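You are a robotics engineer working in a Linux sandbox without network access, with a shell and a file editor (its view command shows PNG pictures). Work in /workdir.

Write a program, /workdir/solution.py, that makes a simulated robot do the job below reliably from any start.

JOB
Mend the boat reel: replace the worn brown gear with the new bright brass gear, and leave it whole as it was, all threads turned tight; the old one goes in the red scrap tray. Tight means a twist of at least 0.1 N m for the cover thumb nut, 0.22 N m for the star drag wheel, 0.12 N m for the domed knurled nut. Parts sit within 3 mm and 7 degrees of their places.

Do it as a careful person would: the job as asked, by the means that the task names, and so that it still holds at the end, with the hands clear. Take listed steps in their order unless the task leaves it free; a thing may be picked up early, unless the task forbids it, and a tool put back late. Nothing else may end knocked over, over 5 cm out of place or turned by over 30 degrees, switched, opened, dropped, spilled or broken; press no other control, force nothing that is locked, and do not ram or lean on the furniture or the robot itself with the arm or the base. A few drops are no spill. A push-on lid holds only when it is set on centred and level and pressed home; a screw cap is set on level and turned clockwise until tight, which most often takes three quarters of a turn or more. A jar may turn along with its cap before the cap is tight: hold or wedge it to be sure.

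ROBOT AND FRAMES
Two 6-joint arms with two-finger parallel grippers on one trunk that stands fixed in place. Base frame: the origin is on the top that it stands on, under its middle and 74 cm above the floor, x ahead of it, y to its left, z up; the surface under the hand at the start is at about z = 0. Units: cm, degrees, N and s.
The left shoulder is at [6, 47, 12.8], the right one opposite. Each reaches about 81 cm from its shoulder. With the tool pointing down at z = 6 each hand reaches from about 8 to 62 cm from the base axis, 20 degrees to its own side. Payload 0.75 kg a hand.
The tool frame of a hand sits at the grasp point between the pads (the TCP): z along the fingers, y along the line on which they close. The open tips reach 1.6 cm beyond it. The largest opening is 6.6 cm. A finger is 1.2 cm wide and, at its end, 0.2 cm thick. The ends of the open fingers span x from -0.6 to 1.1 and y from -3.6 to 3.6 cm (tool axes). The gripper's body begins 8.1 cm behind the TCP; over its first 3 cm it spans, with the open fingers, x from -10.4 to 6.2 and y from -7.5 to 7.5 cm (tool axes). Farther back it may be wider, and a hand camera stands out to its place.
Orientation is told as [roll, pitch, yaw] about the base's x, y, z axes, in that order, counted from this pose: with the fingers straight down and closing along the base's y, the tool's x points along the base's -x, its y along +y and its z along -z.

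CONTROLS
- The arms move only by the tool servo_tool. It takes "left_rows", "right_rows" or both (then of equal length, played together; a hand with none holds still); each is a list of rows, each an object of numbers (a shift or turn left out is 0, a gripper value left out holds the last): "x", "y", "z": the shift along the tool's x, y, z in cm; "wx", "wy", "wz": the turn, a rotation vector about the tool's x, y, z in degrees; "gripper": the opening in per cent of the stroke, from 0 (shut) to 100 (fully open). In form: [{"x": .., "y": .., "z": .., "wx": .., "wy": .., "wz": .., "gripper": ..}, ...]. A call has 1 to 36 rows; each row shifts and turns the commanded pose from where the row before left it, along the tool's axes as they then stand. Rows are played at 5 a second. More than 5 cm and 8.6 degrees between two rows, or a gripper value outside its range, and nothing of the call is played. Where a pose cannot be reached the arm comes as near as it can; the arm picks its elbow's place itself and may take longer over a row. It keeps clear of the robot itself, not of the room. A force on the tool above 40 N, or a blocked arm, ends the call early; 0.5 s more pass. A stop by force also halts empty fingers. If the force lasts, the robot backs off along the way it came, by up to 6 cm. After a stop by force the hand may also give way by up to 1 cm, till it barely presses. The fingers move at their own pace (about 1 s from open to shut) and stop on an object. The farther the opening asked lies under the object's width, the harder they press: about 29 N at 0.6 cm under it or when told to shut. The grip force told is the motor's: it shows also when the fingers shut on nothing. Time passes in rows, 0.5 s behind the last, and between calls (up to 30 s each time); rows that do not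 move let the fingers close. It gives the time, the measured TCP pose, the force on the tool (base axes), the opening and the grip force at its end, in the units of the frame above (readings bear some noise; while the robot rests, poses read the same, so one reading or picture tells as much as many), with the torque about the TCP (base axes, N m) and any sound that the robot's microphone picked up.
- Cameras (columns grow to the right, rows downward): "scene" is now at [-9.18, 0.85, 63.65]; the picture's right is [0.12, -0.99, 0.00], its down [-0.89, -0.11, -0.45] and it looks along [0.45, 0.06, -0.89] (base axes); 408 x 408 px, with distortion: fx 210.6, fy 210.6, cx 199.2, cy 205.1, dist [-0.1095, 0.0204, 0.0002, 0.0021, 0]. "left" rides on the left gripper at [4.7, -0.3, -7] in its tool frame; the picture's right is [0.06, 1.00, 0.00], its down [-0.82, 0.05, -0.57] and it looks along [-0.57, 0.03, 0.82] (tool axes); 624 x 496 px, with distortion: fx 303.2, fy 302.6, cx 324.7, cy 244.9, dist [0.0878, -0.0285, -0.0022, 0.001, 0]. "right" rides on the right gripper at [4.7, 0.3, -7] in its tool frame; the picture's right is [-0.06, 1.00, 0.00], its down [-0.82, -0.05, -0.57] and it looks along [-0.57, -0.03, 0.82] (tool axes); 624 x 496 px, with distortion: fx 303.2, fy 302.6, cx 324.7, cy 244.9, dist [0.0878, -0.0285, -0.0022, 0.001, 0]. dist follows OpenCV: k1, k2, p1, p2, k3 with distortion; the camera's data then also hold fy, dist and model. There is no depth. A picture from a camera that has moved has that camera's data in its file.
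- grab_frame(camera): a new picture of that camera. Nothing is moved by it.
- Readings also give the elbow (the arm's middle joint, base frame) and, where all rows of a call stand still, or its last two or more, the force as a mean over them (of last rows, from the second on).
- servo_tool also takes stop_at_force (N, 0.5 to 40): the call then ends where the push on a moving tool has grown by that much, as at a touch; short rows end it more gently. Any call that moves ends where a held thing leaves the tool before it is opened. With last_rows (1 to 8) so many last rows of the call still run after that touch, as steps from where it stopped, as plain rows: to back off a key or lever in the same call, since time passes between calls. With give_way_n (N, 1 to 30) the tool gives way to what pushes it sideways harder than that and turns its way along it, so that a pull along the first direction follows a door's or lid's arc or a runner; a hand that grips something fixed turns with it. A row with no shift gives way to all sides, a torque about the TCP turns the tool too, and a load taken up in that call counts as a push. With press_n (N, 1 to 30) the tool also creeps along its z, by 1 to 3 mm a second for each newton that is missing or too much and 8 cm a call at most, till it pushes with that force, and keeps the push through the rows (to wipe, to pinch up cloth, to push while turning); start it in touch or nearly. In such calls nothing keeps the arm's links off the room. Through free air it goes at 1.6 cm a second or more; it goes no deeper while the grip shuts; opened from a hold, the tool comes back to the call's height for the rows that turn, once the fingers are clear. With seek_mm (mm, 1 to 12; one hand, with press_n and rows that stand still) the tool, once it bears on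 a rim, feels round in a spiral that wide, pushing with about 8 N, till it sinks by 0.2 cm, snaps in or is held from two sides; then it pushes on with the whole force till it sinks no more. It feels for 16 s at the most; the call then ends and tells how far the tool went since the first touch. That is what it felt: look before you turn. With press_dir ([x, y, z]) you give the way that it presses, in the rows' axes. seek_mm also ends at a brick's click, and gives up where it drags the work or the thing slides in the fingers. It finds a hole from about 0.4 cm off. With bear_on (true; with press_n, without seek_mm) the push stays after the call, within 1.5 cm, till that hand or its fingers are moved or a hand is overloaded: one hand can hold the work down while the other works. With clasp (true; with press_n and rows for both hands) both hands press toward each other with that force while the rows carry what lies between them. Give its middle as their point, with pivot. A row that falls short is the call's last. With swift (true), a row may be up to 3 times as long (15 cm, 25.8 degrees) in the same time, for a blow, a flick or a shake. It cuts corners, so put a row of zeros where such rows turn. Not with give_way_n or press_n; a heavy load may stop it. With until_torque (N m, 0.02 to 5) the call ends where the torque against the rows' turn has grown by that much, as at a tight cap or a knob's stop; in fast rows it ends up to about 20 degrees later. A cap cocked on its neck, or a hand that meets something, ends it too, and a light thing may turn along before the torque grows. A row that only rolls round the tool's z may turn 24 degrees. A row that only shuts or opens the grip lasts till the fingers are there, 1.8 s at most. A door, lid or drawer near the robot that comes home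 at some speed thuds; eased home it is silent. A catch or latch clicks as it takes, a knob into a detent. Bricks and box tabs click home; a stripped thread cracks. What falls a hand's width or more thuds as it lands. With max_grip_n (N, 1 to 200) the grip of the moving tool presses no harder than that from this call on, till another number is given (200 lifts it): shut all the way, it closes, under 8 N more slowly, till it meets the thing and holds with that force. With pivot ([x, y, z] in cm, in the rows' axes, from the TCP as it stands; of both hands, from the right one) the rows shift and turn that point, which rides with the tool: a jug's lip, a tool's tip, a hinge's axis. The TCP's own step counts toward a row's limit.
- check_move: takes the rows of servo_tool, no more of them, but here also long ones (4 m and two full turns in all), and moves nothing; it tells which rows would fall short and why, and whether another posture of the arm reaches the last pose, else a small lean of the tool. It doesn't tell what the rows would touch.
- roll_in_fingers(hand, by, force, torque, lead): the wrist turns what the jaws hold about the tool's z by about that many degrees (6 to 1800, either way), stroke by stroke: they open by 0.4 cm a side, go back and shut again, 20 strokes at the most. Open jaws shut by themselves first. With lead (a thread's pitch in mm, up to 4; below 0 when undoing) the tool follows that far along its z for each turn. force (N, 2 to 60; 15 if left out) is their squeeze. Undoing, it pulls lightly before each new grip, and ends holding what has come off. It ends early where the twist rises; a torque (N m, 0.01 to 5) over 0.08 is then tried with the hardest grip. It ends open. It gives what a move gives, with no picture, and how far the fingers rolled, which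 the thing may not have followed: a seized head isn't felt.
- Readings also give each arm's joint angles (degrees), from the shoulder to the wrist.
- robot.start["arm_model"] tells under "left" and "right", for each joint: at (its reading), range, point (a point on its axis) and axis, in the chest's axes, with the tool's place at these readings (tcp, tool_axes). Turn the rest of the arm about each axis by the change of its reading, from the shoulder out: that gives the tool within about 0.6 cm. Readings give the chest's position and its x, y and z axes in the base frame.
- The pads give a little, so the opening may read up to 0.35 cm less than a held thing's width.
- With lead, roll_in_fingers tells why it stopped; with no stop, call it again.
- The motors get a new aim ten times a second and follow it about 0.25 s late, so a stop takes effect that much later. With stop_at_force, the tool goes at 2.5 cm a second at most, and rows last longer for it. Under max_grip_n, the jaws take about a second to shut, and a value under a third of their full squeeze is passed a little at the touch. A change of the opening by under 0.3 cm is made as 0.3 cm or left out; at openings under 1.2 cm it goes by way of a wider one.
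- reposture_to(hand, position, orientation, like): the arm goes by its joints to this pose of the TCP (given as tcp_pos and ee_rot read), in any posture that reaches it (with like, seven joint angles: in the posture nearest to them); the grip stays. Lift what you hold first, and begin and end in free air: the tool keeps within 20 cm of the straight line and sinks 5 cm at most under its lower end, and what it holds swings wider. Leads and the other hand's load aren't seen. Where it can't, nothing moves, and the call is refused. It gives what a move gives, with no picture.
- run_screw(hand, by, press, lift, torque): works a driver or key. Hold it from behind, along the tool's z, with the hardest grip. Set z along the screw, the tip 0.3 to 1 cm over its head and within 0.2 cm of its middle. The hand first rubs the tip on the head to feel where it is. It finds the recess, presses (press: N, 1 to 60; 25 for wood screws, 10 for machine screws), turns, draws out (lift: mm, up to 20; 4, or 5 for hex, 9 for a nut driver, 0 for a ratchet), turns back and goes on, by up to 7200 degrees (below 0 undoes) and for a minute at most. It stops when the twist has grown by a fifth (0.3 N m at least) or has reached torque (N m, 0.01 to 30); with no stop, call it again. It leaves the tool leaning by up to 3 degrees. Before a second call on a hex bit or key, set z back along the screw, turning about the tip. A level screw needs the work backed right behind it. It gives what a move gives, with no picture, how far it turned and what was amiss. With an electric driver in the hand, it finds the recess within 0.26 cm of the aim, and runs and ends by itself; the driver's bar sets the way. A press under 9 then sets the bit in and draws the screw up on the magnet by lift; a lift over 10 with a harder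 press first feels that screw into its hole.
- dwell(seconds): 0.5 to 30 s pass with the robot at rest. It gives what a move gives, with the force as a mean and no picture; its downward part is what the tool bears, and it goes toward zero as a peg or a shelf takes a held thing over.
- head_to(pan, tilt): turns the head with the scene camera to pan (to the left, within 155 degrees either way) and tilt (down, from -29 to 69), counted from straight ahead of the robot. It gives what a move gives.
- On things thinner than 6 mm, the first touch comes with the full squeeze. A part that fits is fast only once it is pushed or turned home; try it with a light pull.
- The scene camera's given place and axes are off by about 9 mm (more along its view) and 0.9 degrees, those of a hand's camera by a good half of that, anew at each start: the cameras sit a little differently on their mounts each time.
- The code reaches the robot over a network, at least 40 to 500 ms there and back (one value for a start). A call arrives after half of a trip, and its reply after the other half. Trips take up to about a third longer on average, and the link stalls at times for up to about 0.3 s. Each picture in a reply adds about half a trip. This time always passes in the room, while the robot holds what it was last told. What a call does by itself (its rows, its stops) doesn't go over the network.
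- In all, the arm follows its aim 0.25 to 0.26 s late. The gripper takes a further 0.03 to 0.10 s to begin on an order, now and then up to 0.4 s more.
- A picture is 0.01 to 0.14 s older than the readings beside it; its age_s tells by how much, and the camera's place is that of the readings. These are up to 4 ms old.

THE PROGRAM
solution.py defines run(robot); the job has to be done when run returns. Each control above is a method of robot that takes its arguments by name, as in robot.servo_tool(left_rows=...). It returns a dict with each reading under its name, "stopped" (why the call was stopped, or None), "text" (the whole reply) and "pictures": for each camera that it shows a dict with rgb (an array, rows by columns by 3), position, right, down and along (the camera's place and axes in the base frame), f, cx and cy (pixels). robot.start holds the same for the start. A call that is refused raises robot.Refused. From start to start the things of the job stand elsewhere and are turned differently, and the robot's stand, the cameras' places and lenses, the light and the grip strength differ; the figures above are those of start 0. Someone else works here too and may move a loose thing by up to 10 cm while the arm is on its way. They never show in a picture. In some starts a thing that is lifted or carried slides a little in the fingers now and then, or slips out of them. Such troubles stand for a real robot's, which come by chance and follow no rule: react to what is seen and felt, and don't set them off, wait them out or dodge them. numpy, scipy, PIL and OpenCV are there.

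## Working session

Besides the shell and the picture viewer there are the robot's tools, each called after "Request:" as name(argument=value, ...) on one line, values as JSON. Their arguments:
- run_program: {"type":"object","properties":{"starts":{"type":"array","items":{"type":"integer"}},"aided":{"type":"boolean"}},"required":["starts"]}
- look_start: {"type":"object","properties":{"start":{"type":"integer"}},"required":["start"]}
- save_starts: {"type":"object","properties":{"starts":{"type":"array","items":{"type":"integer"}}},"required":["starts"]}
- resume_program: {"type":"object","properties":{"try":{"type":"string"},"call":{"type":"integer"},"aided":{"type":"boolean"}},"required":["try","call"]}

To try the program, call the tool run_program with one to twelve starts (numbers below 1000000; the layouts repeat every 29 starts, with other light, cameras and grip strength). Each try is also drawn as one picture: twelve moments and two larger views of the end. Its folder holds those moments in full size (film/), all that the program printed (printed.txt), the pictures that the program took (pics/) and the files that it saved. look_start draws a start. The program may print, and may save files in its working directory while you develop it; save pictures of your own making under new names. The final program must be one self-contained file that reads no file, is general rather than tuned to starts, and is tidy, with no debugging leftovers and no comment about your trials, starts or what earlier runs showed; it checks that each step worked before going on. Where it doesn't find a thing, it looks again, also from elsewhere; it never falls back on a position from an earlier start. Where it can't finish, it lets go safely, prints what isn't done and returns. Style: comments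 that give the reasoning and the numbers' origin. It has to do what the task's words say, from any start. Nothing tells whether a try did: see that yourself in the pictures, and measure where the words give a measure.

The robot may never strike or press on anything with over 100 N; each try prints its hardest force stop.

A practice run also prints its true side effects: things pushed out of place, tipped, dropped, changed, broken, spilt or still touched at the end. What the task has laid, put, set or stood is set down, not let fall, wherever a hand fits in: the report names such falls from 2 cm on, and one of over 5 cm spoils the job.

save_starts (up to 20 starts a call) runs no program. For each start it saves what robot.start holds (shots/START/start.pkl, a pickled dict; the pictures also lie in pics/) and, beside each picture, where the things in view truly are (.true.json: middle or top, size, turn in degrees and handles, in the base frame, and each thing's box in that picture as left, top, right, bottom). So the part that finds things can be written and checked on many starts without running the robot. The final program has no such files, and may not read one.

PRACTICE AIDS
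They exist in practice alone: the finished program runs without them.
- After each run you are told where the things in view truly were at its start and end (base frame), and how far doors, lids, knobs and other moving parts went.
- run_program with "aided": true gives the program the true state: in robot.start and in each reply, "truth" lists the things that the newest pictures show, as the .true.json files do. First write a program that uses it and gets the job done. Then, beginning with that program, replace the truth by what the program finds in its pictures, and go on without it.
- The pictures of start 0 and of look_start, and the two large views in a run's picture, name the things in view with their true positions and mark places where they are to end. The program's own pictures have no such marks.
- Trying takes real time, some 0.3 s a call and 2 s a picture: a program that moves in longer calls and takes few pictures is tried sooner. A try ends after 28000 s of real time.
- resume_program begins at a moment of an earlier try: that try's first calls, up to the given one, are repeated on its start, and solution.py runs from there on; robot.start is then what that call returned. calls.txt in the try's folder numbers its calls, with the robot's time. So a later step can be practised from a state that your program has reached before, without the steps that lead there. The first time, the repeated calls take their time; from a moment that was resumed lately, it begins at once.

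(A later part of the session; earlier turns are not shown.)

```bash
cd /workdir && cat src/a_geom.py src/b_arm.py
```

```text
"""Replace the worn drive gear of a boat reel.

The reel is stripped from the top down (domed nut, handle, star drag wheel, spacer sleeve,
two thumb nuts, cover) and the parts are laid on the bench. The worn gear goes into the
scrap tray, the new one onto the shaft, and the rest goes back in the reverse order. Each
thread is tightened by the twist that the wrist feels; last, the handle is turned to its place.

The parts fit their pins within a millimetre or so, while the arms' readings are off by
many times that. So a hand first finds its camera's place from its own fingers, and its
joints' offsets from several views of the reel. Before every close move it fits the known
outlines of the reel and of the held part to one picture, so that only their relative place
counts. A step that fails raises Trouble; the part is then sought again and the step repeated.
"""

from contextlib import suppress
from functools import lru_cache

import cv2
import numpy as np
from scipy.optimize import least_squares
from scipy.spatial.transform import Rotation

# ----------------------------------------------------------------------------
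# Poses: 4 x 4 matrices, lengths in cm
# ----------------------------------------------------------------------------

FINGERS_DOWN = np.diag([-1.0, 1.0, -1.0])


def unit(v):
    return v / (np.linalg.norm(v, axis=-1, keepdims=True) + 1e-12)


def spacing(points, place):
    """Level distance."""
    return np.linalg.norm((np.asarray(points) - place)[..., :2], axis=-1)


def rot(vector):
    return cv2.Rodrigues(np.asarray(vector, float))[0]


def rotvec(matrix):
    return Rotation.from_matrix(matrix[:3, :3]).as_rotvec()


def pose(place=(0, 0, 0), axes=np.eye(3)):
    m = np.eye(4)
    m[:3, :3], m[:3, 3] = axes, place
    return m


def inv(m):
    return pose(-m[:3, :3].T @ m[:3, 3], m[:3, :3].T)


def apply(m, points):
    return np.asarray(points, float) @ m[:3, :3].T + m[:3, 3]


def from_six(six):
    return pose(six[:3], rot(six[3:]))


def to_six(m):
    return np.r_[m[:3, 3], rotvec(m)]


def upright(place=(0, 0, 0), yaw=0.0):
    return pose(place, rot([0, 0, np.radians(yaw)]))


def hand_down(place, yaw=0.0):
    return upright(place, yaw) @ pose(axes=FINGERS_DOWN)


def raised(m, by):
    return pose((0, 0, by)) @ m


def backed(m, by):
    return m @ pose((0, 0, -by))


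def yaw_of(m):
    """Heading of the y axis, which an upright part and a downward hand share."""
    return np.degrees(np.arctan2(-m[0, 1], m[1, 1]))


def lean_of(m):
    return np.degrees(np.arccos(np.clip(m[2, 2], -1, 1)))


def settled(m):
    """The nearest attitude in which a thing lies still: upright, on its side or upside down."""
    over = np.radians(wrap(lean_of(m), 90))
    return pose(axes=rot(over * unit(np.cross(m[:3, 2], [0, 0, 1]))) @ m[:3, :3])


def wrap(angle, period=360.0):
    return (angle + period / 2) % period - period / 2


def shares(steps):
    """Even fractions up to 1, in more than that many steps."""
    return np.linspace(0, 1, int(abs(steps)) + 2)[1:]


def nearest_rotation(matrix):
    u, _, vt = np.linalg.svd(matrix)
    return u @ vt


# ----------------------------------------------------------------------------
# One arm: kinematics, moves and the fight against joint friction
# ----------------------------------------------------------------------------

STROKE = 6.6                    # largest opening
JOINTS = [0, 1, 3, 4, 5, 6]     # the third of the seven readings is a dummy
WRIST = np.eye(6)[5]
WRIST_RANGE = 170.0             # of 175 degrees either way
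# A joint starts to move only when its command leads it by half of this (measured with
# small steps to and fro; the lower figures, so that a correction never overshoots).
DEAD_BAND = np.radians([0.3, 1.7, 0.4, 0.25, 0.1, 0.1])
HAND = 20.0                     # from the wrist to the TCP
REACH = 59.0                    # from the shoulder to the wrist; stretched out it is 60.6
TRAVEL = 20.0                   # at this height of the TCP every held part clears the reel
APPROACH = 4.0                  # so far before its grip the fingertips are clear of every part


def post_at(height):
    """The head's post stands on the origin; the pictures show it leaning back above the chest."""
    return np.array([-0.4 * max(height - 13, 0), 0, height])


def off_post(place):
    """Pushed out so far that at the travel height the hand can turn all round there."""
    away = (place - post_at(TRAVEL + 7)) * [1, 1, 0]
    return place + unit(away) * max(17 - np.linalg.norm(away), 0)


class Trouble(Exception):
    """A step did not work."""


class NoRoom(Trouble):
    """The hand does not fit in there; nothing has moved."""


class Arm:
    """All poses are those of the arm's model with its joint offsets corrected."""

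    def __init__(self, robot, side):
        self.robot, self.side = robot, side
        self.sign = 1 if side == "left" else -1
        self.reply = robot.start
        model = robot.start["arm_model"][side]
        self.senses = np.array([1, 1, 1, 1, 1, self.sign])     # the right wrist reads the other way round
        self.zero = np.radians(model["at"])[JOINTS] * self.senses
        self.limits = np.radians(np.array(model["range"])[JOINTS] + [6, -6])
        self.limits[4, 0] = np.radians(15)      # a straight wrist would make the forearm whirl
        self.points = np.array(model["point"])[JOINTS]
        self.axes = unit(np.array(model["axis"])[JOINTS]) * self.senses[:, None]
        self.tool = pose(model["tcp"], nearest_rotation(np.array(model["tool_axes"]).T))
        self.chest = pose(robot.start["chest position"])
        self.offsets, self.frame = np.zeros(6), pose()
        self.take(robot.start)
        self.aim = self.joints.copy()
        self.pushed = np.zeros(6)

    def read(self, name):
        return np.array(self.reply[f"{self.side}_{name}"])

    @property
    def pose(self):
        return self.forward(self.joints + self.offsets)

    @property
    def shoulder(self):
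        return apply(self.frame @ self.chest, self.points[1])

    @property
    def wrist(self):
        return np.degrees(self.joints[5])

    @property
    def width(self):
        return float(self.read("gripper_width"))

    @property
    def thrust(self):
        """The force against the fingers' tips; friction alone makes up to 9 N of it either way."""
        return -float(self.read("wrist_force") @ self.pose[:3, 2])

    def take(self, reply):
        """Keep a reply. The pose is told more finely than the joints, so solve for these."""
        self.reply = reply
        turn = Rotation.from_euler("xyz", self.read("ee_rot"), degrees=True).as_matrix()
        told = pose(self.read("tcp_pos"), turn @ FINGERS_DOWN)
        self.joints = self.solve(self.frame @ told, np.radians(self.read("joint angles"))[JOINTS] * self.senses)

    def forward(self, joints, jacobian=False):
        m, axes, points = self.frame @ self.chest, [], []
        for axis, point, angle in zip(self.axes, self.points, joints - self.zero):
            axes.append(m[:3, :3] @ axis)
            points.append(apply(m, point))
            turn = rot(axis * angle)
            m = m @ pose(point - turn @ point, turn)
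        m = m @ self.tool
        if jacobian:
            return m, np.hstack([np.cross(axes, m[:3, 3] - np.array(points)), axes]).T
        return m

    def solve(self, goal, joints):
        """Damped inverse kinematics; a radian counts as the hand's length."""
        joints = joints.copy()
        for _ in range(40):
            m, jac = self.forward(joints, True)
            jac[3:] *= HAND
            miss = np.r_[goal[:3, 3] - m[:3, 3], HAND * rotvec(goal @ inv(m))]
            if np.abs(miss).max() < 1e-3:
                break
            step = np.linalg.solve(jac.T @ jac + 0.05 * np.eye(6), jac.T @ miss)
            joints += step * min(1, 0.4 / np.abs(step).max())
        return joints

    def joints_for(self, goal):
        """Start from the first posture, swung toward the goal, so that the elbow stays up."""
        seed, here = self.zero.copy(), self.forward(self.zero)
        seed[0] += self.axes[0, 2] * np.radians(self.natural_yaw(goal[:3, 3]) - self.natural_yaw(here[:3, 3]))
        seed[5] += np.radians(wrap(yaw_of(goal) - yaw_of(self.forward(seed))))
        return self.solve(goal, seed) - self.offsets

    def natural_yaw(self, place):
        """The hand's yaw there when the wrist is in the middle of its range."""
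        away = np.asarray(place)[:2] - self.shoulder[:2]
        return np.degrees(np.arctan2(away[1], away[0]))

    def wrist_at(self, goal):
        return wrap(yaw_of(goal) - self.natural_yaw(goal[:3, 3]))

    def down_at(self, place, wrist):
        return hand_down(place, self.natural_yaw(place) + wrist)

    def within_reach(self, goal):
        """The pose drawn in level toward the shoulder, as far as that is needed."""
        away = apply(goal, (0, 0, -HAND)) - self.shoulder
        excess = np.linalg.norm(away[:2]) - np.sqrt(REACH ** 2 - away[2] ** 2)
        return pose(-max(excess, 0) * unit(away * [1, 1, 0])) @ goal

    def reaches(self, goal):
        joints, (low, high) = self.joints_for(goal)[:5], self.limits[:5].T
        return np.allclose(self.within_reach(goal), goal) and bool(((low < joints) & (joints < high)).all())

    def can_go(self, goal):
        """Asks the robot, which knows where its own body is."""
        rows = self.rows_for(self.path_to(*self.way_to(goal), step=20, turn=30, roll=45))
        return "fall short" not in self.robot.check_move(**{f"{self.side}_rows": rows})["text"]

    def can_take(self, goal):
        return self.reaches(goal) and self.reaches(backed(goal, APPROACH)) and self.can_go(goal)

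    def rows_for(self, path):
        poses = [self.forward(joints) for joints in [self.aim, *path]]
        steps = [to_six(inv(a) @ b) for a, b in zip(poses, poses[1:])]
        keys = ("x", "y", "z", "wx", "wy", "wz")
        return [dict(zip(keys, map(float, [*step[:3], *np.degrees(step[3:])]))) for step in steps]

    def play(self, path, opening=None, **options):
        """Play a list of commanded joint positions; tells why it was stopped, if it was."""
        for first in range(0, len(path), 36):
            rows = self.rows_for(path[first:first + 36])
            if opening is not None:
                rows[0]["gripper"] = float(np.clip(100 * opening / STROKE, 0, 100))
            self.take(self.robot.servo_tool(**{f"{self.side}_rows": rows}, **options))
            for joints in path[first:first + 36]:
                self.aim, self.pushed = joints, np.clip(self.pushed + joints - self.aim, -DEAD_BAND / 2, DEAD_BAND / 2)
            stopped = self.reply["stopped"] or ("out of reach" if "out of reach" in self.reply["text"] else None)
            if stopped:
                self.forget_aim()
                return stopped
        return None

    def forget_aim(self):
        self.aim, self.pushed = self.joints.copy(), np.zeros(6)

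    def commands_for(self, stops):
        """A joint that has to turn back gets the slack of its dead band added."""
        path, lead = [], self.pushed
        for before, stop in zip([self.joints, *stops], stops):
            lead = np.clip(lead + 4 * (stop - before), -DEAD_BAND / 2, DEAD_BAND / 2)
            path.append(self.aim + stop - self.joints + lead - self.pushed)
        return path

    def path_to(self, *goals, step=2.5, turn=5.0, roll=23.0):
        """Commands that take the hand along straight lines through the goals."""
        stops = [self.joints]
        for goal in goals:
            # The wrist goes the way round that its range allows, and big rolls come first.
            spin = wrap(self.joints_for(goal)[5], 2 * np.pi) - stops[-1][5]
            if abs(spin) > np.radians(30):
                stops += [stops[-1] + WRIST * spin * share for share in shares(np.degrees(spin) / roll)]
            start = self.forward(stops[-1] + self.offsets)
            shift, swing = goal[:3, 3] - start[:3, 3], rotvec(inv(start) @ goal)
            for share in shares(max(np.linalg.norm(shift) / step, np.degrees(np.linalg.norm(swing)) / turn)):
                between = pose(start[:3, 3] + share * shift, start[:3, :3] @ rot(share * swing))
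                stops.append(self.solve(between, stops[-1] + self.offsets) - self.offsets)
        return self.commands_for(stops[1:])

    def move(self, *goals, **pace):
        return self.play(self.path_to(*map(self.within_reach, goals), **pace))

    def way_up(self, start):
        """Poses from there up to the travel height; the hand comes level on the last stretch."""
        poses = [raised(start, by) for by in np.arange(5, TRAVEL - 4 - start[2, 3], 5)]
        poses.append(hand_down(off_post(np.r_[start[:2, 3], max(TRAVEL, start[2, 3])]), yaw_of(start)))
        return [self.within_reach(m) for m in poses]

    def way_to(self, goal):
        """Up, round the head's post and down."""
        up, down = self.way_up(self.pose), self.way_up(goal)[::-1]
        worst = max(np.linspace(up[-1][:3, 3], down[0][:3, 3], 9), key=lambda place: spacing(place, off_post(place)))
        if spacing(worst, off_post(worst)) > 1:
            up.append(self.down_at(off_post(worst), np.clip(self.wrist_at(down[0]), -160, 160)))
        return [self.within_reach(m) for m in [*up, *down, goal]]

    def travel(self, goal, roll=23.0):
        stopped = self.move(*self.way_to(goal), roll=roll)
        if stopped:
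            raise Trouble(f"the {self.side} arm was stopped on its way ({stopped})")

    def small_step(self, shift, swing=(0, 0, 0)):
        """The shoulder, whose friction is by far the worst, is left at rest; the hand may lean a degree for it."""
        jac = self.forward(self.joints + self.offsets, True)[1] * [1, 0, 1, 1, 1, 1]
        weight = np.array([1, 1, 1, 2, 2, HAND])
        return np.linalg.lstsq(jac * weight[:, None], np.r_[shift, swing] * weight, rcond=None)[0]

    def nudge(self, goal):
        """Each small step scatters by half a millimetre, so only a part of the sideways error is corrected."""
        shift, swing = goal[:3, 3] - self.pose[:3, 3], rotvec(goal @ inv(self.pose))
        if np.linalg.norm(swing[:2]) > np.radians(1.3) or abs(swing[2]) > 0.1 or np.linalg.norm(shift) > 1:
            return self.move(goal)
        step = self.small_step(shift * [0.6, 0.6, 1], swing * [0.6, 0.6, 1])
        lead = np.clip(self.pushed + 4 * step, -DEAD_BAND / 2, DEAD_BAND / 2) * [1, 0, 1, 1, 1, 1]
        stopped = self.play([self.aim + step + lead - self.pushed])
        if not stopped:
            self.pushed = lead
        return stopped

    def settle(self, goal, sideways=0.07, upward=0.12):
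        """Work the hand onto the goal, but not against something that bears it."""
        for _ in range(8):
            if abs(self.thrust) > 14:
                goal = raised(goal, self.pose[2, 3] - goal[2, 3] + 0.1 * np.sign(self.thrust))
            miss = goal[:3, 3] - self.pose[:3, 3]
            turned = abs(wrap(yaw_of(goal) - yaw_of(self.pose))) > 1.5
            if np.linalg.norm(miss[:2]) < sideways and abs(miss[2]) < upward and not turned or self.nudge(goal):
                break

    def creep(self, goal, step=0.3, play=0.0, force=13.0, axes=None):
        """Go to the goal in small steps, along its z or that of these axes; False if that force holds it back.

        Friction alone may hold the hand back by a centimetre, so a lag says little. Sideways
        errors within `play` are left, so as not to fight a pin that guides the part."""
        rail = goal if axes is None else pose(goal[:3, 3], axes)

        def place():
            return apply(inv(rail), self.pose[:3, 3])

        way, lag, free = -np.sign(place()[2]), 0.0, self.aim
        for _ in range(80):
            before = place()
            if -way * before[2] < 0.06:
                return True
            asked = np.clip(abs(before[2]), 0.12, 0.2 if lag > 0.25 else step)
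            kept = before[:2] * min(1, play / (np.linalg.norm(before[:2]) + 1e-9))
            if self.nudge(pose(apply(rail, [*kept, before[2] + way * asked]), goal[:3, :3])):
                return False
            gone = way * (place()[2] - before[2])
            lag = 0.0 if gone > 0.5 * asked else lag + asked - gone
            if way * self.thrust > (force if lag else force + 8) or lag > 2:
                break
            if way * self.thrust < 10 and not lag:
                free = self.aim
        log('blocked', round(way * self.thrust), round(lag, 2), round(place()[2], 2))  #D
        self.play([free])
        return False

    def spin(self, degrees, radius, step=23.0, **options):
        """Turn the wrist (positive undoes) while friction locks the other joints. With a radius,
        these carry the TCP round an upright axis that lies so far behind it along the tool's x."""
        degrees = np.clip(self.wrist + degrees, -WRIST_RANGE, WRIST_RANGE) - self.wrist
        crank, step = radius * self.pose[:3, 0], min(step, 8) if radius else step     # only a pure roll may be faster
        stops = [self.joints + WRIST * angle + self.small_step(rot([0, 0, angle]) @ crank - crank)
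                 for angle in np.radians(degrees) * shares(degrees / step)]
        return self.play(self.commands_for(stops), **options)

    def relax(self):
        """Centre the commands in the dead bands, so that nothing drives the arm on."""
        if np.abs(self.pushed[:5]).max() > 1e-6:
            self.play([self.aim - self.pushed])

    def grip(self, opening, **options):
        return self.play([self.aim], opening, **options)
```

```bash
cd /workdir && cat src/d_models.py src/e_eye.py src/f_bench.py
```

```text
# ----------------------------------------------------------------------------
# The reel and its parts. All sizes were measured in close-up pictures.
# The reel's frame lies on the bench under the shaft, with y toward the studs;
# a part's frame lies at its foot, on the axis of its hole.
# ----------------------------------------------------------------------------

STUDS = [(2.1, 4.13), (-2.1, 4.13)]
SPOOL = (0, 2.51)
SHAFT_TOP, STUD_TOP = 15.6, 11.5
PITCH = 0.1     # of all the threads


def drum(stuff, z0, z1, radius, top=None, at=(0, 0), edges="bts", corners=32, **options):
    return Solid(stuff, z0, z1, circle(radius, at, corners), circle(top or radius, at, corners), edges, **options)


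def ring(z, radius, at=(0, 0), edges="T"):
    """The rim of a hole or washer, on a top ("T") or an underside ("B")."""
    return drum("ring", z - 0.01, z, radius, at=at, edges=edges, corners=int(8 + 16 * radius))


def cover_plan(inset):
    points = np.vstack([circle(2.37 - inset, corners=96)] + [circle(0.78 - inset, at) for at in STUDS])
    hull = cv2.convexHull(points.astype(np.float32))[:, 0].astype(float)
    hull = np.vstack([hull, hull[:1]])
    way = np.r_[0, np.cumsum(np.linalg.norm(np.diff(hull, axis=0), axis=1))]
    marks = np.arange(80) * way[-1] / 80
    return np.c_[np.interp(marks, way, hull[:, 0]), np.interp(marks, way, hull[:, 1])]


FRAME = [Solid("cream", 0, 1.15, box(-6.22, 9.29, -4.34, 9.36), edges="bt", per_side=20),
         Solid("cream", 1.15, 8.2, box(5.5, 8.41, 0.92, 4.1), edges="ts", per_side=6, per_upright=6),
         drum("steel", 1.15, 7.94, 4.85, at=SPOOL, edges="", corners=16),
         drum("maroon", 7.94, 8.4, 4.94, at=SPOOL, edges="bt", corners=96),
         drum("brass", 8.4, 13.9, 0.5, edges="ts", corners=20, per_upright=12),
         drum("steel", 13.9, 15.3, 0.31, edges="s", corners=20, per_upright=5)]
FRAME += [drum("steel", 10.7, 11.4, 0.25, at=at, edges="s", corners=12) for at in STUDS]

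DOME = [drum("brass", -0.05, 1.25, 1.02, edges="Bts", per_upright=5), drum("brass", 1.25, 1.5, 1.02, 0.6, edges="ts"),
        ring(-0.05, 0.42, edges="B")]
NUT = [drum("steel", 0.27, 1.37, 1.01, edges="BTs"), ring(1.37, 0.29),
       drum("hub", 0, 0.27, 0.51, edges="B", corners=20), ring(0, 0.27, edges="B")]
SLEEVE = [drum("white", 0, 2.4, 0.9, edges="BTs", per_upright=6), ring(2.4, 0.54), ring(0, 0.54, edges="B")]
HANDLE = [Solid("steel", 0.3, 0.48, box(-0.6, 0.6, -5.82, 5.82), edges="bt", per_side=24),
          drum("steel", 0, 0.57, 0.91, edges="bT"), ring(0.57, 0.33)]
HANDLE += [drum("black", *sizes, at=(0, y), edges=edges, corners=20) for y in (5.13, -5.13)
           for sizes, edges in (((1.06, 2.86, 0.77, 1.04), "bts"), ((2.86, 3.3, 1.04, 0.86), "ts"))]
KNOB_GRIPS = [hand_down((0, y, 3.9), yaw) for y in (5.13, -5.13) for yaw in (0, 180)]     # to stand it up
STAR = [Solid("brass", 0.11, 0.86, np.array([[0.7, -0.58], [2.91, -0.29], [2.91, 0.29], [0.7, 0.58]]),
              edges="bt", per_side=6).moved(upright(yaw=72 * k - 90)) for k in range(5)]
STAR += [drum("brass", 0, 1.04, 1.15, edges="bT"), ring(1.04, 0.67)]
COVER = [Solid("maroon", 0, 2.0, cover_plan(0), per_side=2), Solid("maroon", 2.0, 2.2, cover_plan(0.25), edges="t"),
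         drum("steel", 2.2, 2.92, 1.43, edges="T"), ring(2.92, 0.97)] + [ring(2.2, 0.32, at) for at in STUDS]
WORN_GEAR = [drum("brown", 0, 0.97, 1.8, edges="Bt", corners=48), ring(0.99, 1.5),
             drum("hub", 0.97, 1.44, 1.02, edges="T"), ring(1.44, 0.54), ring(0, 0.54, edges="B")]
NEW_GEAR = [drum("teeth", 0, 1.0, 1.84, edges="T", corners=36), drum("hub", 1.0, 1.48, 0.99, edges="T"),
            ring(1.48, 0.57), drum("teeth", 0, 0.01, 1.78, edges="B", corners=36), ring(0, 0.57, edges="B")]


class Part:
    """A loose part: its shape, its seat on the reel, and how it is held.

    `grips` are poses of the hand in the part's frame, `width` is what the jaws read on it,
    `period` the turn after which it looks the same (0 if it is round). A threaded part has
    a `thread` length, and has to be turned `tight` (N m). After a fall it may lie at one of its
    `leans`; a `reversible` part is as good upside down."""

    def __init__(self, name, solids, seat, grips, width, period=0, thread=0.0, tight=0.0,
                 leans=(0, 90, 180), reversible=False):
        self.name, self.solids, self.seat, self.width = name, solids, pose(seat), width
        self.period, self.thread, self.tight = period, thread, tight
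        self.keyed = period >= 180      # it has to end up turned as it was
        self.lead = 0                   # but is put on so many degrees short of that
        self.grips = [upright(yaw=yaw) @ grip for yaw in np.arange(0, 360, period or 15) for grip in grips]
        self.crank = spacing(grips[0][:3, 3], 0)
        self.opening = min(STROKE, 1.15 * width + 0.9)
        self.pin_top = STUD_TOP if solids in (NUT, COVER) else SHAFT_TOP
        self.points = np.vstack([points for solid in solids for points in (solid.corners, solid.samples[:, :3])])
        self.middle = (self.points.min(0) + self.points.max(0)) / 2
        self.radius = np.linalg.norm((self.points - self.middle)[:, :2], axis=1).max()
        self.turns, self.undone = 360 * thread / PITCH, 0.0     # degrees from the seat: to the thread's end, and now
        self.leans, self.flip, self.tumbled = leans, 180 if reversible else 360, False
        self.is_at("reel", self.seat)

    def attitudes(self, step):
        """The ways it may lie, at headings that many degrees apart, or 8 mm at its rim if that is less."""
        step = min(step, np.degrees(0.8 / self.radius))
        return [upright(yaw=yaw) @ pose(axes=rot([0, np.radians(lean), 0]))
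                for lean in (self.leans if self.tumbled else [0])
                for yaw in np.arange(0, 360 if lean == 90 else self.period or 1, step if lean == 90 else min(step, 12))]

    @property
    def skew(self):
        """How far the fingers that hold it are pitched off its axis."""
        return wrap(np.degrees(np.arctan2(self.pose[0, 2], -self.pose[2, 2])), self.flip)

    def is_at(self, where, m):
        """Its pose is kept in the frame of the "reel" or the "hand"; in the base frame when it
        is on the "bench", and when it is "lost" (then it tells where it was last)."""
        self.where, self.pose = where, m


def reel_parts():
    """From the top down. The fingertips reach 1.6 cm beyond the TCP: each grip leaves them
    just clear of the part below. The star is taken by the tips of two arms; the line between
    them passes its axis by 0.6 cm, which is half a pad's width."""
    def at(*place, yaw=0):
        return [hand_down(place, yaw)]
    return [Part("domed nut", DOME, (0, 0, 14.5), at(0, 0, 1.9), 1.96, thread=0.6, tight=0.12),
            Part("handle", HANDLE, (0, 0, 13.9), at(0, -0.2, 1.6, yaw=-90), 1.72, 180, leans=(0, 90)),
            Part("star drag wheel", STAR, (0, 0, 12.7), at(0, -0.45, 1.6, yaw=90), 5.46, 72, 0.4, 0.22, (0,), True),
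            Part("spacer sleeve", SLEEVE, (0, 0, 10.3), at(0, 0, 3.0), 1.68, leans=(0, 90), reversible=True),
            Part("far thumb nut", NUT, (*STUDS[0], 10.6), at(0, 0, 1.85), 1.85, thread=0.6, tight=0.1),
            Part("near thumb nut", NUT, (*STUDS[1], 10.6), at(0, 0, 1.85), 1.85, thread=0.6, tight=0.1),
            Part("cover", COVER, (0, 0, 8.4), at(0, 0.6, 2.3, yaw=-90) + at(0, 1.25, 2.3, yaw=90), 4.96, 360),
            Part("worn gear", WORN_GEAR, (0, 0, 8.8), at(0, 0, 1.8), 3.7, reversible=True),
            Part("new gear", NEW_GEAR, (0, 0, 8.8), at(0, 0, 1.8), 3.7)]


class Hand(Arm):
    """An arm with its camera."""

    def __init__(self, robot, side):
        super().__init__(robot, side)
        self.mount = None       # the camera's pose on the hand
        self.reel = None        # the reel's pose, as this arm's readings have it
        self.sightings = []

    def look(self):
        view = View(self.robot.grab_frame(camera=self.side)["pictures"][self.side])
        if self.mount is None:
            self.mount = inv(self.pose) @ view.place
        view.place = self.pose @ self.mount
        view.screens = placed(finger_solids(self.width), inv(self.mount))
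        return view

    def holds(self, part):
        return abs(self.width - part.width) < 0.4

    def reach_down(self, part, goal, *tolerances):
        """Lower the open fingers round the part; they may meet the ground just short of the goal."""
        if not self.creep(goal, 0.4):
            short = -apply(inv(goal), self.pose[:3, 3])[2]
            if short > 0.45:
                raise Trouble(f"the fingers do not get down round the {part.name}")
            goal = backed(goal, short)
        self.settle(goal, *tolerances)

    def close_on(self, part):
        self.relax()
        for _ in range(3):      # a call ends early when the part shifts into the grip
            if not self.play([self.aim] * 3, 0):
                break
        if not self.holds(part):
            raise Trouble(f"the fingers did not get hold of the {part.name}")

    def calibrate_camera(self):
        views, openings = [], []
        for opening in (1.6, 3.2, 4.8, STROKE):
            self.grip(opening)
            views.append(self.look())
            openings.append(self.width)
        self.mount, quality = find_mount(views, openings, self.mount)
        return quality

    def calibrate_joints(self, reel):
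        """Joint offsets (and the reel's place) that explain all sightings of the level reel."""
        def misses(x):
            parts = [x[:6] / np.radians(1.5)]
            for joints, m, firmness in self.sightings:
                miss = to_six(inv(upright([x[6], x[7], 0], x[8])) @ self.forward(joints + x[:6]) @ self.mount @ m)
                # What offsets cannot explain (play, sag) comes to 0.7 mm and 0.15 degrees.
                spread = np.linalg.inv(firmness) + np.diag(np.r_[[0.07] * 3, np.radians([0.15] * 3)] ** 2)
                parts.append(np.linalg.solve(np.linalg.cholesky(spread), miss))
            return np.concatenate(parts)
        x = least_squares(misses, np.r_[self.offsets, reel[:2, 3], yaw_of(reel)], loss="soft_l1", f_scale=2).x
        self.offsets = x[:6]
        return upright([x[6], x[7], 0], x[8])


# ----------------------------------------------------------------------------
# The bench: what lies where, and where there is room
# ----------------------------------------------------------------------------

CELL = 0.5
CELLS = np.stack(np.meshgrid(np.arange(-12, 52, CELL), np.arange(-52, 52, CELL), [0.0], indexing="ij"), -1)[:, :, 0]


def cell_of(points):
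    index = np.round((np.asarray(points)[..., :2] - CELLS[0, 0, :2]) / CELL).astype(int)
    return tuple(np.clip(index, 0, np.array(CELLS.shape[:2]) - 1).T)


def disc(radius):
    return cv2.getStructuringElement(cv2.MORPH_ELLIPSE, (2 * int(radius / CELL) + 1,) * 2)


class Overview:
    """A map of the bench from one picture of the scene camera."""

    def __init__(self, view):
        self.view = view
        pixels = view.where(CELLS)
        red, yellow, light = (cv2.GaussianBlur(lookup(image, pixels), (0, 0), 0.6)
                              for image in (view.redness, view.yellowness, view.rgb[..., 1]))
        # The bench is the least red third of what lies in front of the robot.
        near = (spacing(CELLS, (15, 0, 0)) < 25) & (light > 0.6 * np.median(light))
        bench = near & (red < np.percentile(red[near], 35))
        light = light / np.median(light[bench])
        self.bare = ((np.abs(red - np.median(red[bench])) < 0.028) & (np.abs(yellow - np.median(yellow[bench])) < 0.04)
                     & (light > 0.55) & view.shows(pixels))
        # The leaflets and the other reel's board are white, and unlike any of our parts they
        # cover over 40 square cm. What lies on them is not ours.
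        white = ~self.bare & (red < 0.08) & (yellow < 0.13) & (light > 0.7)
        white = cv2.morphologyEx(white.astype(np.uint8), cv2.MORPH_OPEN, disc(0.5))
        _, patches, sizes, _ = cv2.connectedComponentsWithStats(white)
        white[sizes[patches, cv2.CC_STAT_AREA] * CELL ** 2 < 40] = 0
        self.foreign = cv2.morphologyEx(cv2.morphologyEx(white, cv2.MORPH_CLOSE, disc(5)), cv2.MORPH_OPEN, disc(4)) > 0

    def specks(self):
        """The middles of the small things that lie by themselves on the bare bench."""
        _, _, sizes, middles = cv2.connectedComponentsWithStats((~self.bare).astype(np.uint8))
        areas = sizes[:, cv2.CC_STAT_AREA] * CELL ** 2
        return [CELLS[0, 0] + [x * CELL, y * CELL, 0] for y, x in middles[(0.7 < areas) & (areas < 20)]]

    def red_patches(self, height):
        """Middle and sides of every sizeable red patch, taken to lie at that height."""
        red = self.view.tinted("red", self.view.where(CELLS + [0, 0, height])).astype(np.uint8)
        red = cv2.morphologyEx(red, cv2.MORPH_CLOSE, disc(1))
        for contour in cv2.findContours(red, cv2.RETR_EXTERNAL, cv2.CHAIN_APPROX_NONE)[0]:
            (y, x), sides, _ = cv2.minAreaRect(contour)
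            if min(sides) * CELL > 4:
                yield CELLS[0, 0] + [x * CELL, y * CELL, 0], np.sort(sides) * CELL, cv2.contourArea(contour) * CELL ** 2

    def reel(self, solids):
        """The reel's pose: its outline is tried at every heading on every red patch."""
        view, tries = self.view, []
        for middle, _, _ in self.red_patches(8.4):
            for yaw in range(0, 360, 15):
                guess = upright(middle, yaw) @ pose((-SPOOL[0], -SPOOL[1], 0))
                tries.append(slide_level(view, guess, solids, (*SPOOL, 8.4), 3))
        guesses = [inv(view.place) @ guess for guess, _ in sorted(tries, key=lambda t: -t[1])[:4]]
        fits = [Fit(view, m, solids, [], m, np.array([2, 2, 0.5, 0.5, 0.5, 10])) for m in guesses]
        best = max(fits, key=lambda fit: fit.quality, default=None)
        if best and best.quality > 0.55:
            m = view.place @ best.m
            return upright(m[:3, 3] * [1, 1, 0], yaw_of(m))
        return None

    def tray(self):
        """The middle of the scrap tray's floor: a full red rectangle of 10 by 12 cm."""
        for middle, sides, area in self.red_patches(1.5):
            if np.abs(sides - [10, 12]).max() < 1.6 and area > 0.87 * sides.prod():
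                return middle + [0, 0, 0.4]
        return None


def slide_level(view, guess, solids, middle, radius):
    """Like slide, for a pose in the base frame that keeps its height and attitude; radius in cm."""
    m = inv(view.place) @ guess
    found, score = slide(view, m, solids, view.screens, 2 + radius * view.focal[0] / max(apply(m, middle)[2], 1))
    eye, before = view.place[:3, 3], apply(guess, middle)
    ray = apply(view.place @ found, middle) - eye
    return pose(eye + ray * (before[2] - eye[2]) / min(ray[2], -1e-3) - before) @ guess, score


def resting(part, place, attitude):
    """The part's pose when it lies in that attitude with its middle over the place."""
    middle = apply(attitude, part.middle)
    return pose(np.subtract(place, [middle[0], middle[1], apply(attitude, part.points)[:, 2].min()])) @ attitude


def floor_under(view, part, m, ledges):
    """The height of what a part lies on; one view of the part itself hardly shows it.

    The colour round it does: the yellow board is 8 mm thick, the red tray's floor 4 mm. A
    fallen part may also lie on one of the ledges (solids)."""
    middle, eye = apply(m, part.middle), view.place[:3, 3]
    low_eye = eye - [0, 0, middle[2] - apply(m, part.points)[:, 2].min()]
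    for ledge in sorted(ledges, key=lambda ledge: -ledge.corners[:, 2].max()):
        top = ledge.corners[:, 2].max()
        if ledge.gaps((low_eye + (middle - eye) * (top - low_eye[2]) / (middle - eye)[2])[None])[0] < 0.05:
            return top, False
    around = np.c_[circle(part.radius + 0.6, middle[:2]), np.full(32, 0.4)]
    yellow, red = (view.share(stuff, around) for stuff in ("brass", "red"))
    return 0.8 * (yellow > 0.5) + 0.4 * (red > 0.5), 0.1 < yellow < 0.9


def bore_shows(view, m):
    """Does the domed nut turn its dark bore to the camera? Its outline is much the same either way up."""
    mouth, face = (np.median(lookup(view.rgb[..., 1], view.pixel(apply(m, np.c_[circle(radius), np.zeros(32)]))[None]))
                   for radius in (0.15, 0.7))
    return inv(m)[2, 3] < 0 and mouth < 0.6 * face


def locate(view, part, radius, ledges):
    """The best fit to a loose part near its last pose. It may have been turned, it may have
    tumbled, and on the edge of something it may lean."""
    def slid(guess, within):
        return slide_level(view, guess, part.solids, part.middle, within)

    def fit(guess, *doubt):
        m = inv(view.place) @ slid(guess, 1)[0]
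        return Fit(view, m, part.solids, view.screens, m, np.array(doubt), (7, 5, 4, 3, 2, 2))

    def lying(rough):
        floor, on_edge = floor_under(view, part, rough, ledges if part.tumbled else [])
        eye, middle = view.place[:3, 3], apply(rough, part.middle)
        middle += (eye - middle) * (floor - apply(rough, part.points)[:, 2].min()) / (eye - middle)[2]
        level = resting(part, [*middle[:2], floor], settled(rough))
        up = np.abs(level[2, :3])       # in the part's own axes
        return fit(level, *(1 - 0.8 * up), *(1 + 14 * up)), level, on_edge

    def merit(candidate):       # in doubt it has not moved, and it is upright
        flat, level, _ = candidate
        bore = part.solids is DOME and bore_shows(view, flat.m)
        return flat.evidence + 0.01 * (candidate is found[0]) + 0.03 * level[2, 2] + 0.2 * bore

    rough = slid(part.pose, radius)[0]
    found = [lying(part.pose), lying(rough)]
    if part.tumbled or found[1][0].quality < 0.6:
        place = [*apply(part.pose, part.middle)[:2], apply(part.pose, part.points)[:, 2].min()]
        tries = [slid(resting(part, place, attitude), radius) for attitude in part.attitudes(15)]
        tries.sort(key=lambda t: -t[1])
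        for lean in part.leans:
            found += map(lying, [guess for guess, _ in tries if abs(lean_of(guess) - lean) < 1][:4])
    flat, level, on_edge = max(found, key=merit)
    if (flat.quality > 0.6 or view.washed_out) and not on_edge:
        return flat
    middle = pose(apply(level, part.middle))
    tilts = [middle @ pose((0, 0, 0.55 * side), rot(0.3 * np.r_[axis, 0])) @ inv(middle) @ level
             for axis in circle(1, corners=6) for side in [1 if apply(level, part.points)[:, 2].min() < 0.6 else -0.4]]
    leaning = [fit(guess, 1, 1, 0.4, 10, 10, 15) for guess in [rough] + tilts if lean_of(inv(level) @ guess) < 45]
    return max([flat] + [f for f in leaning if f.quality > 0.55], key=lambda f: f.quality + 0.08 * (f is flat))


def sightings_of(part, view, tiles, allowed):
    """Scores and poses, near these points, at which the view seems to show the part; `allowed` marks cells."""
    near = cv2.dilate(allowed.astype(np.uint8), disc(2)) > 0
    tiles = tiles[near[cell_of(tiles)] & view.sees(tiles + [0, 0, 1], 10)]
    if not len(tiles):
        return []
    busy = cv2.dilate(np.max(view.edge_maps(), 0), np.ones((25, 25)))
    tiles = tiles[lookup(busy, view.where(tiles)[None] + BORDER)[0] > 0.5]
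    tries = [slide_level(view, resting(part, tile, attitude), part.solids, part.middle, 2)
             for tile in tiles for attitude in part.attitudes(40)]
    found = []
    for guess, score in sorted(tries, key=lambda t: -t[1]):
        m, middle = inv(view.place) @ guess, apply(guess, part.middle)
        if score > 0.3 and allowed[cell_of(middle)] and view.sees(middle[None])[0]:
            fit = Fit(view, m, part.solids, view.screens, m, np.array([0.5, 0.5, 0.5, 8, 8, 8]), (4, 3, 2))
            tiny = part.radius * view.focal[0] / m[2, 3] < 4.2     # pixels: any speck may look like that
            found.append(((score + fit.quality) / 2 * min(1, fit.tint + 0.2) * (0.8 if tiny else 1), guess))
        if len(found) == 60:
            break
    return found
```

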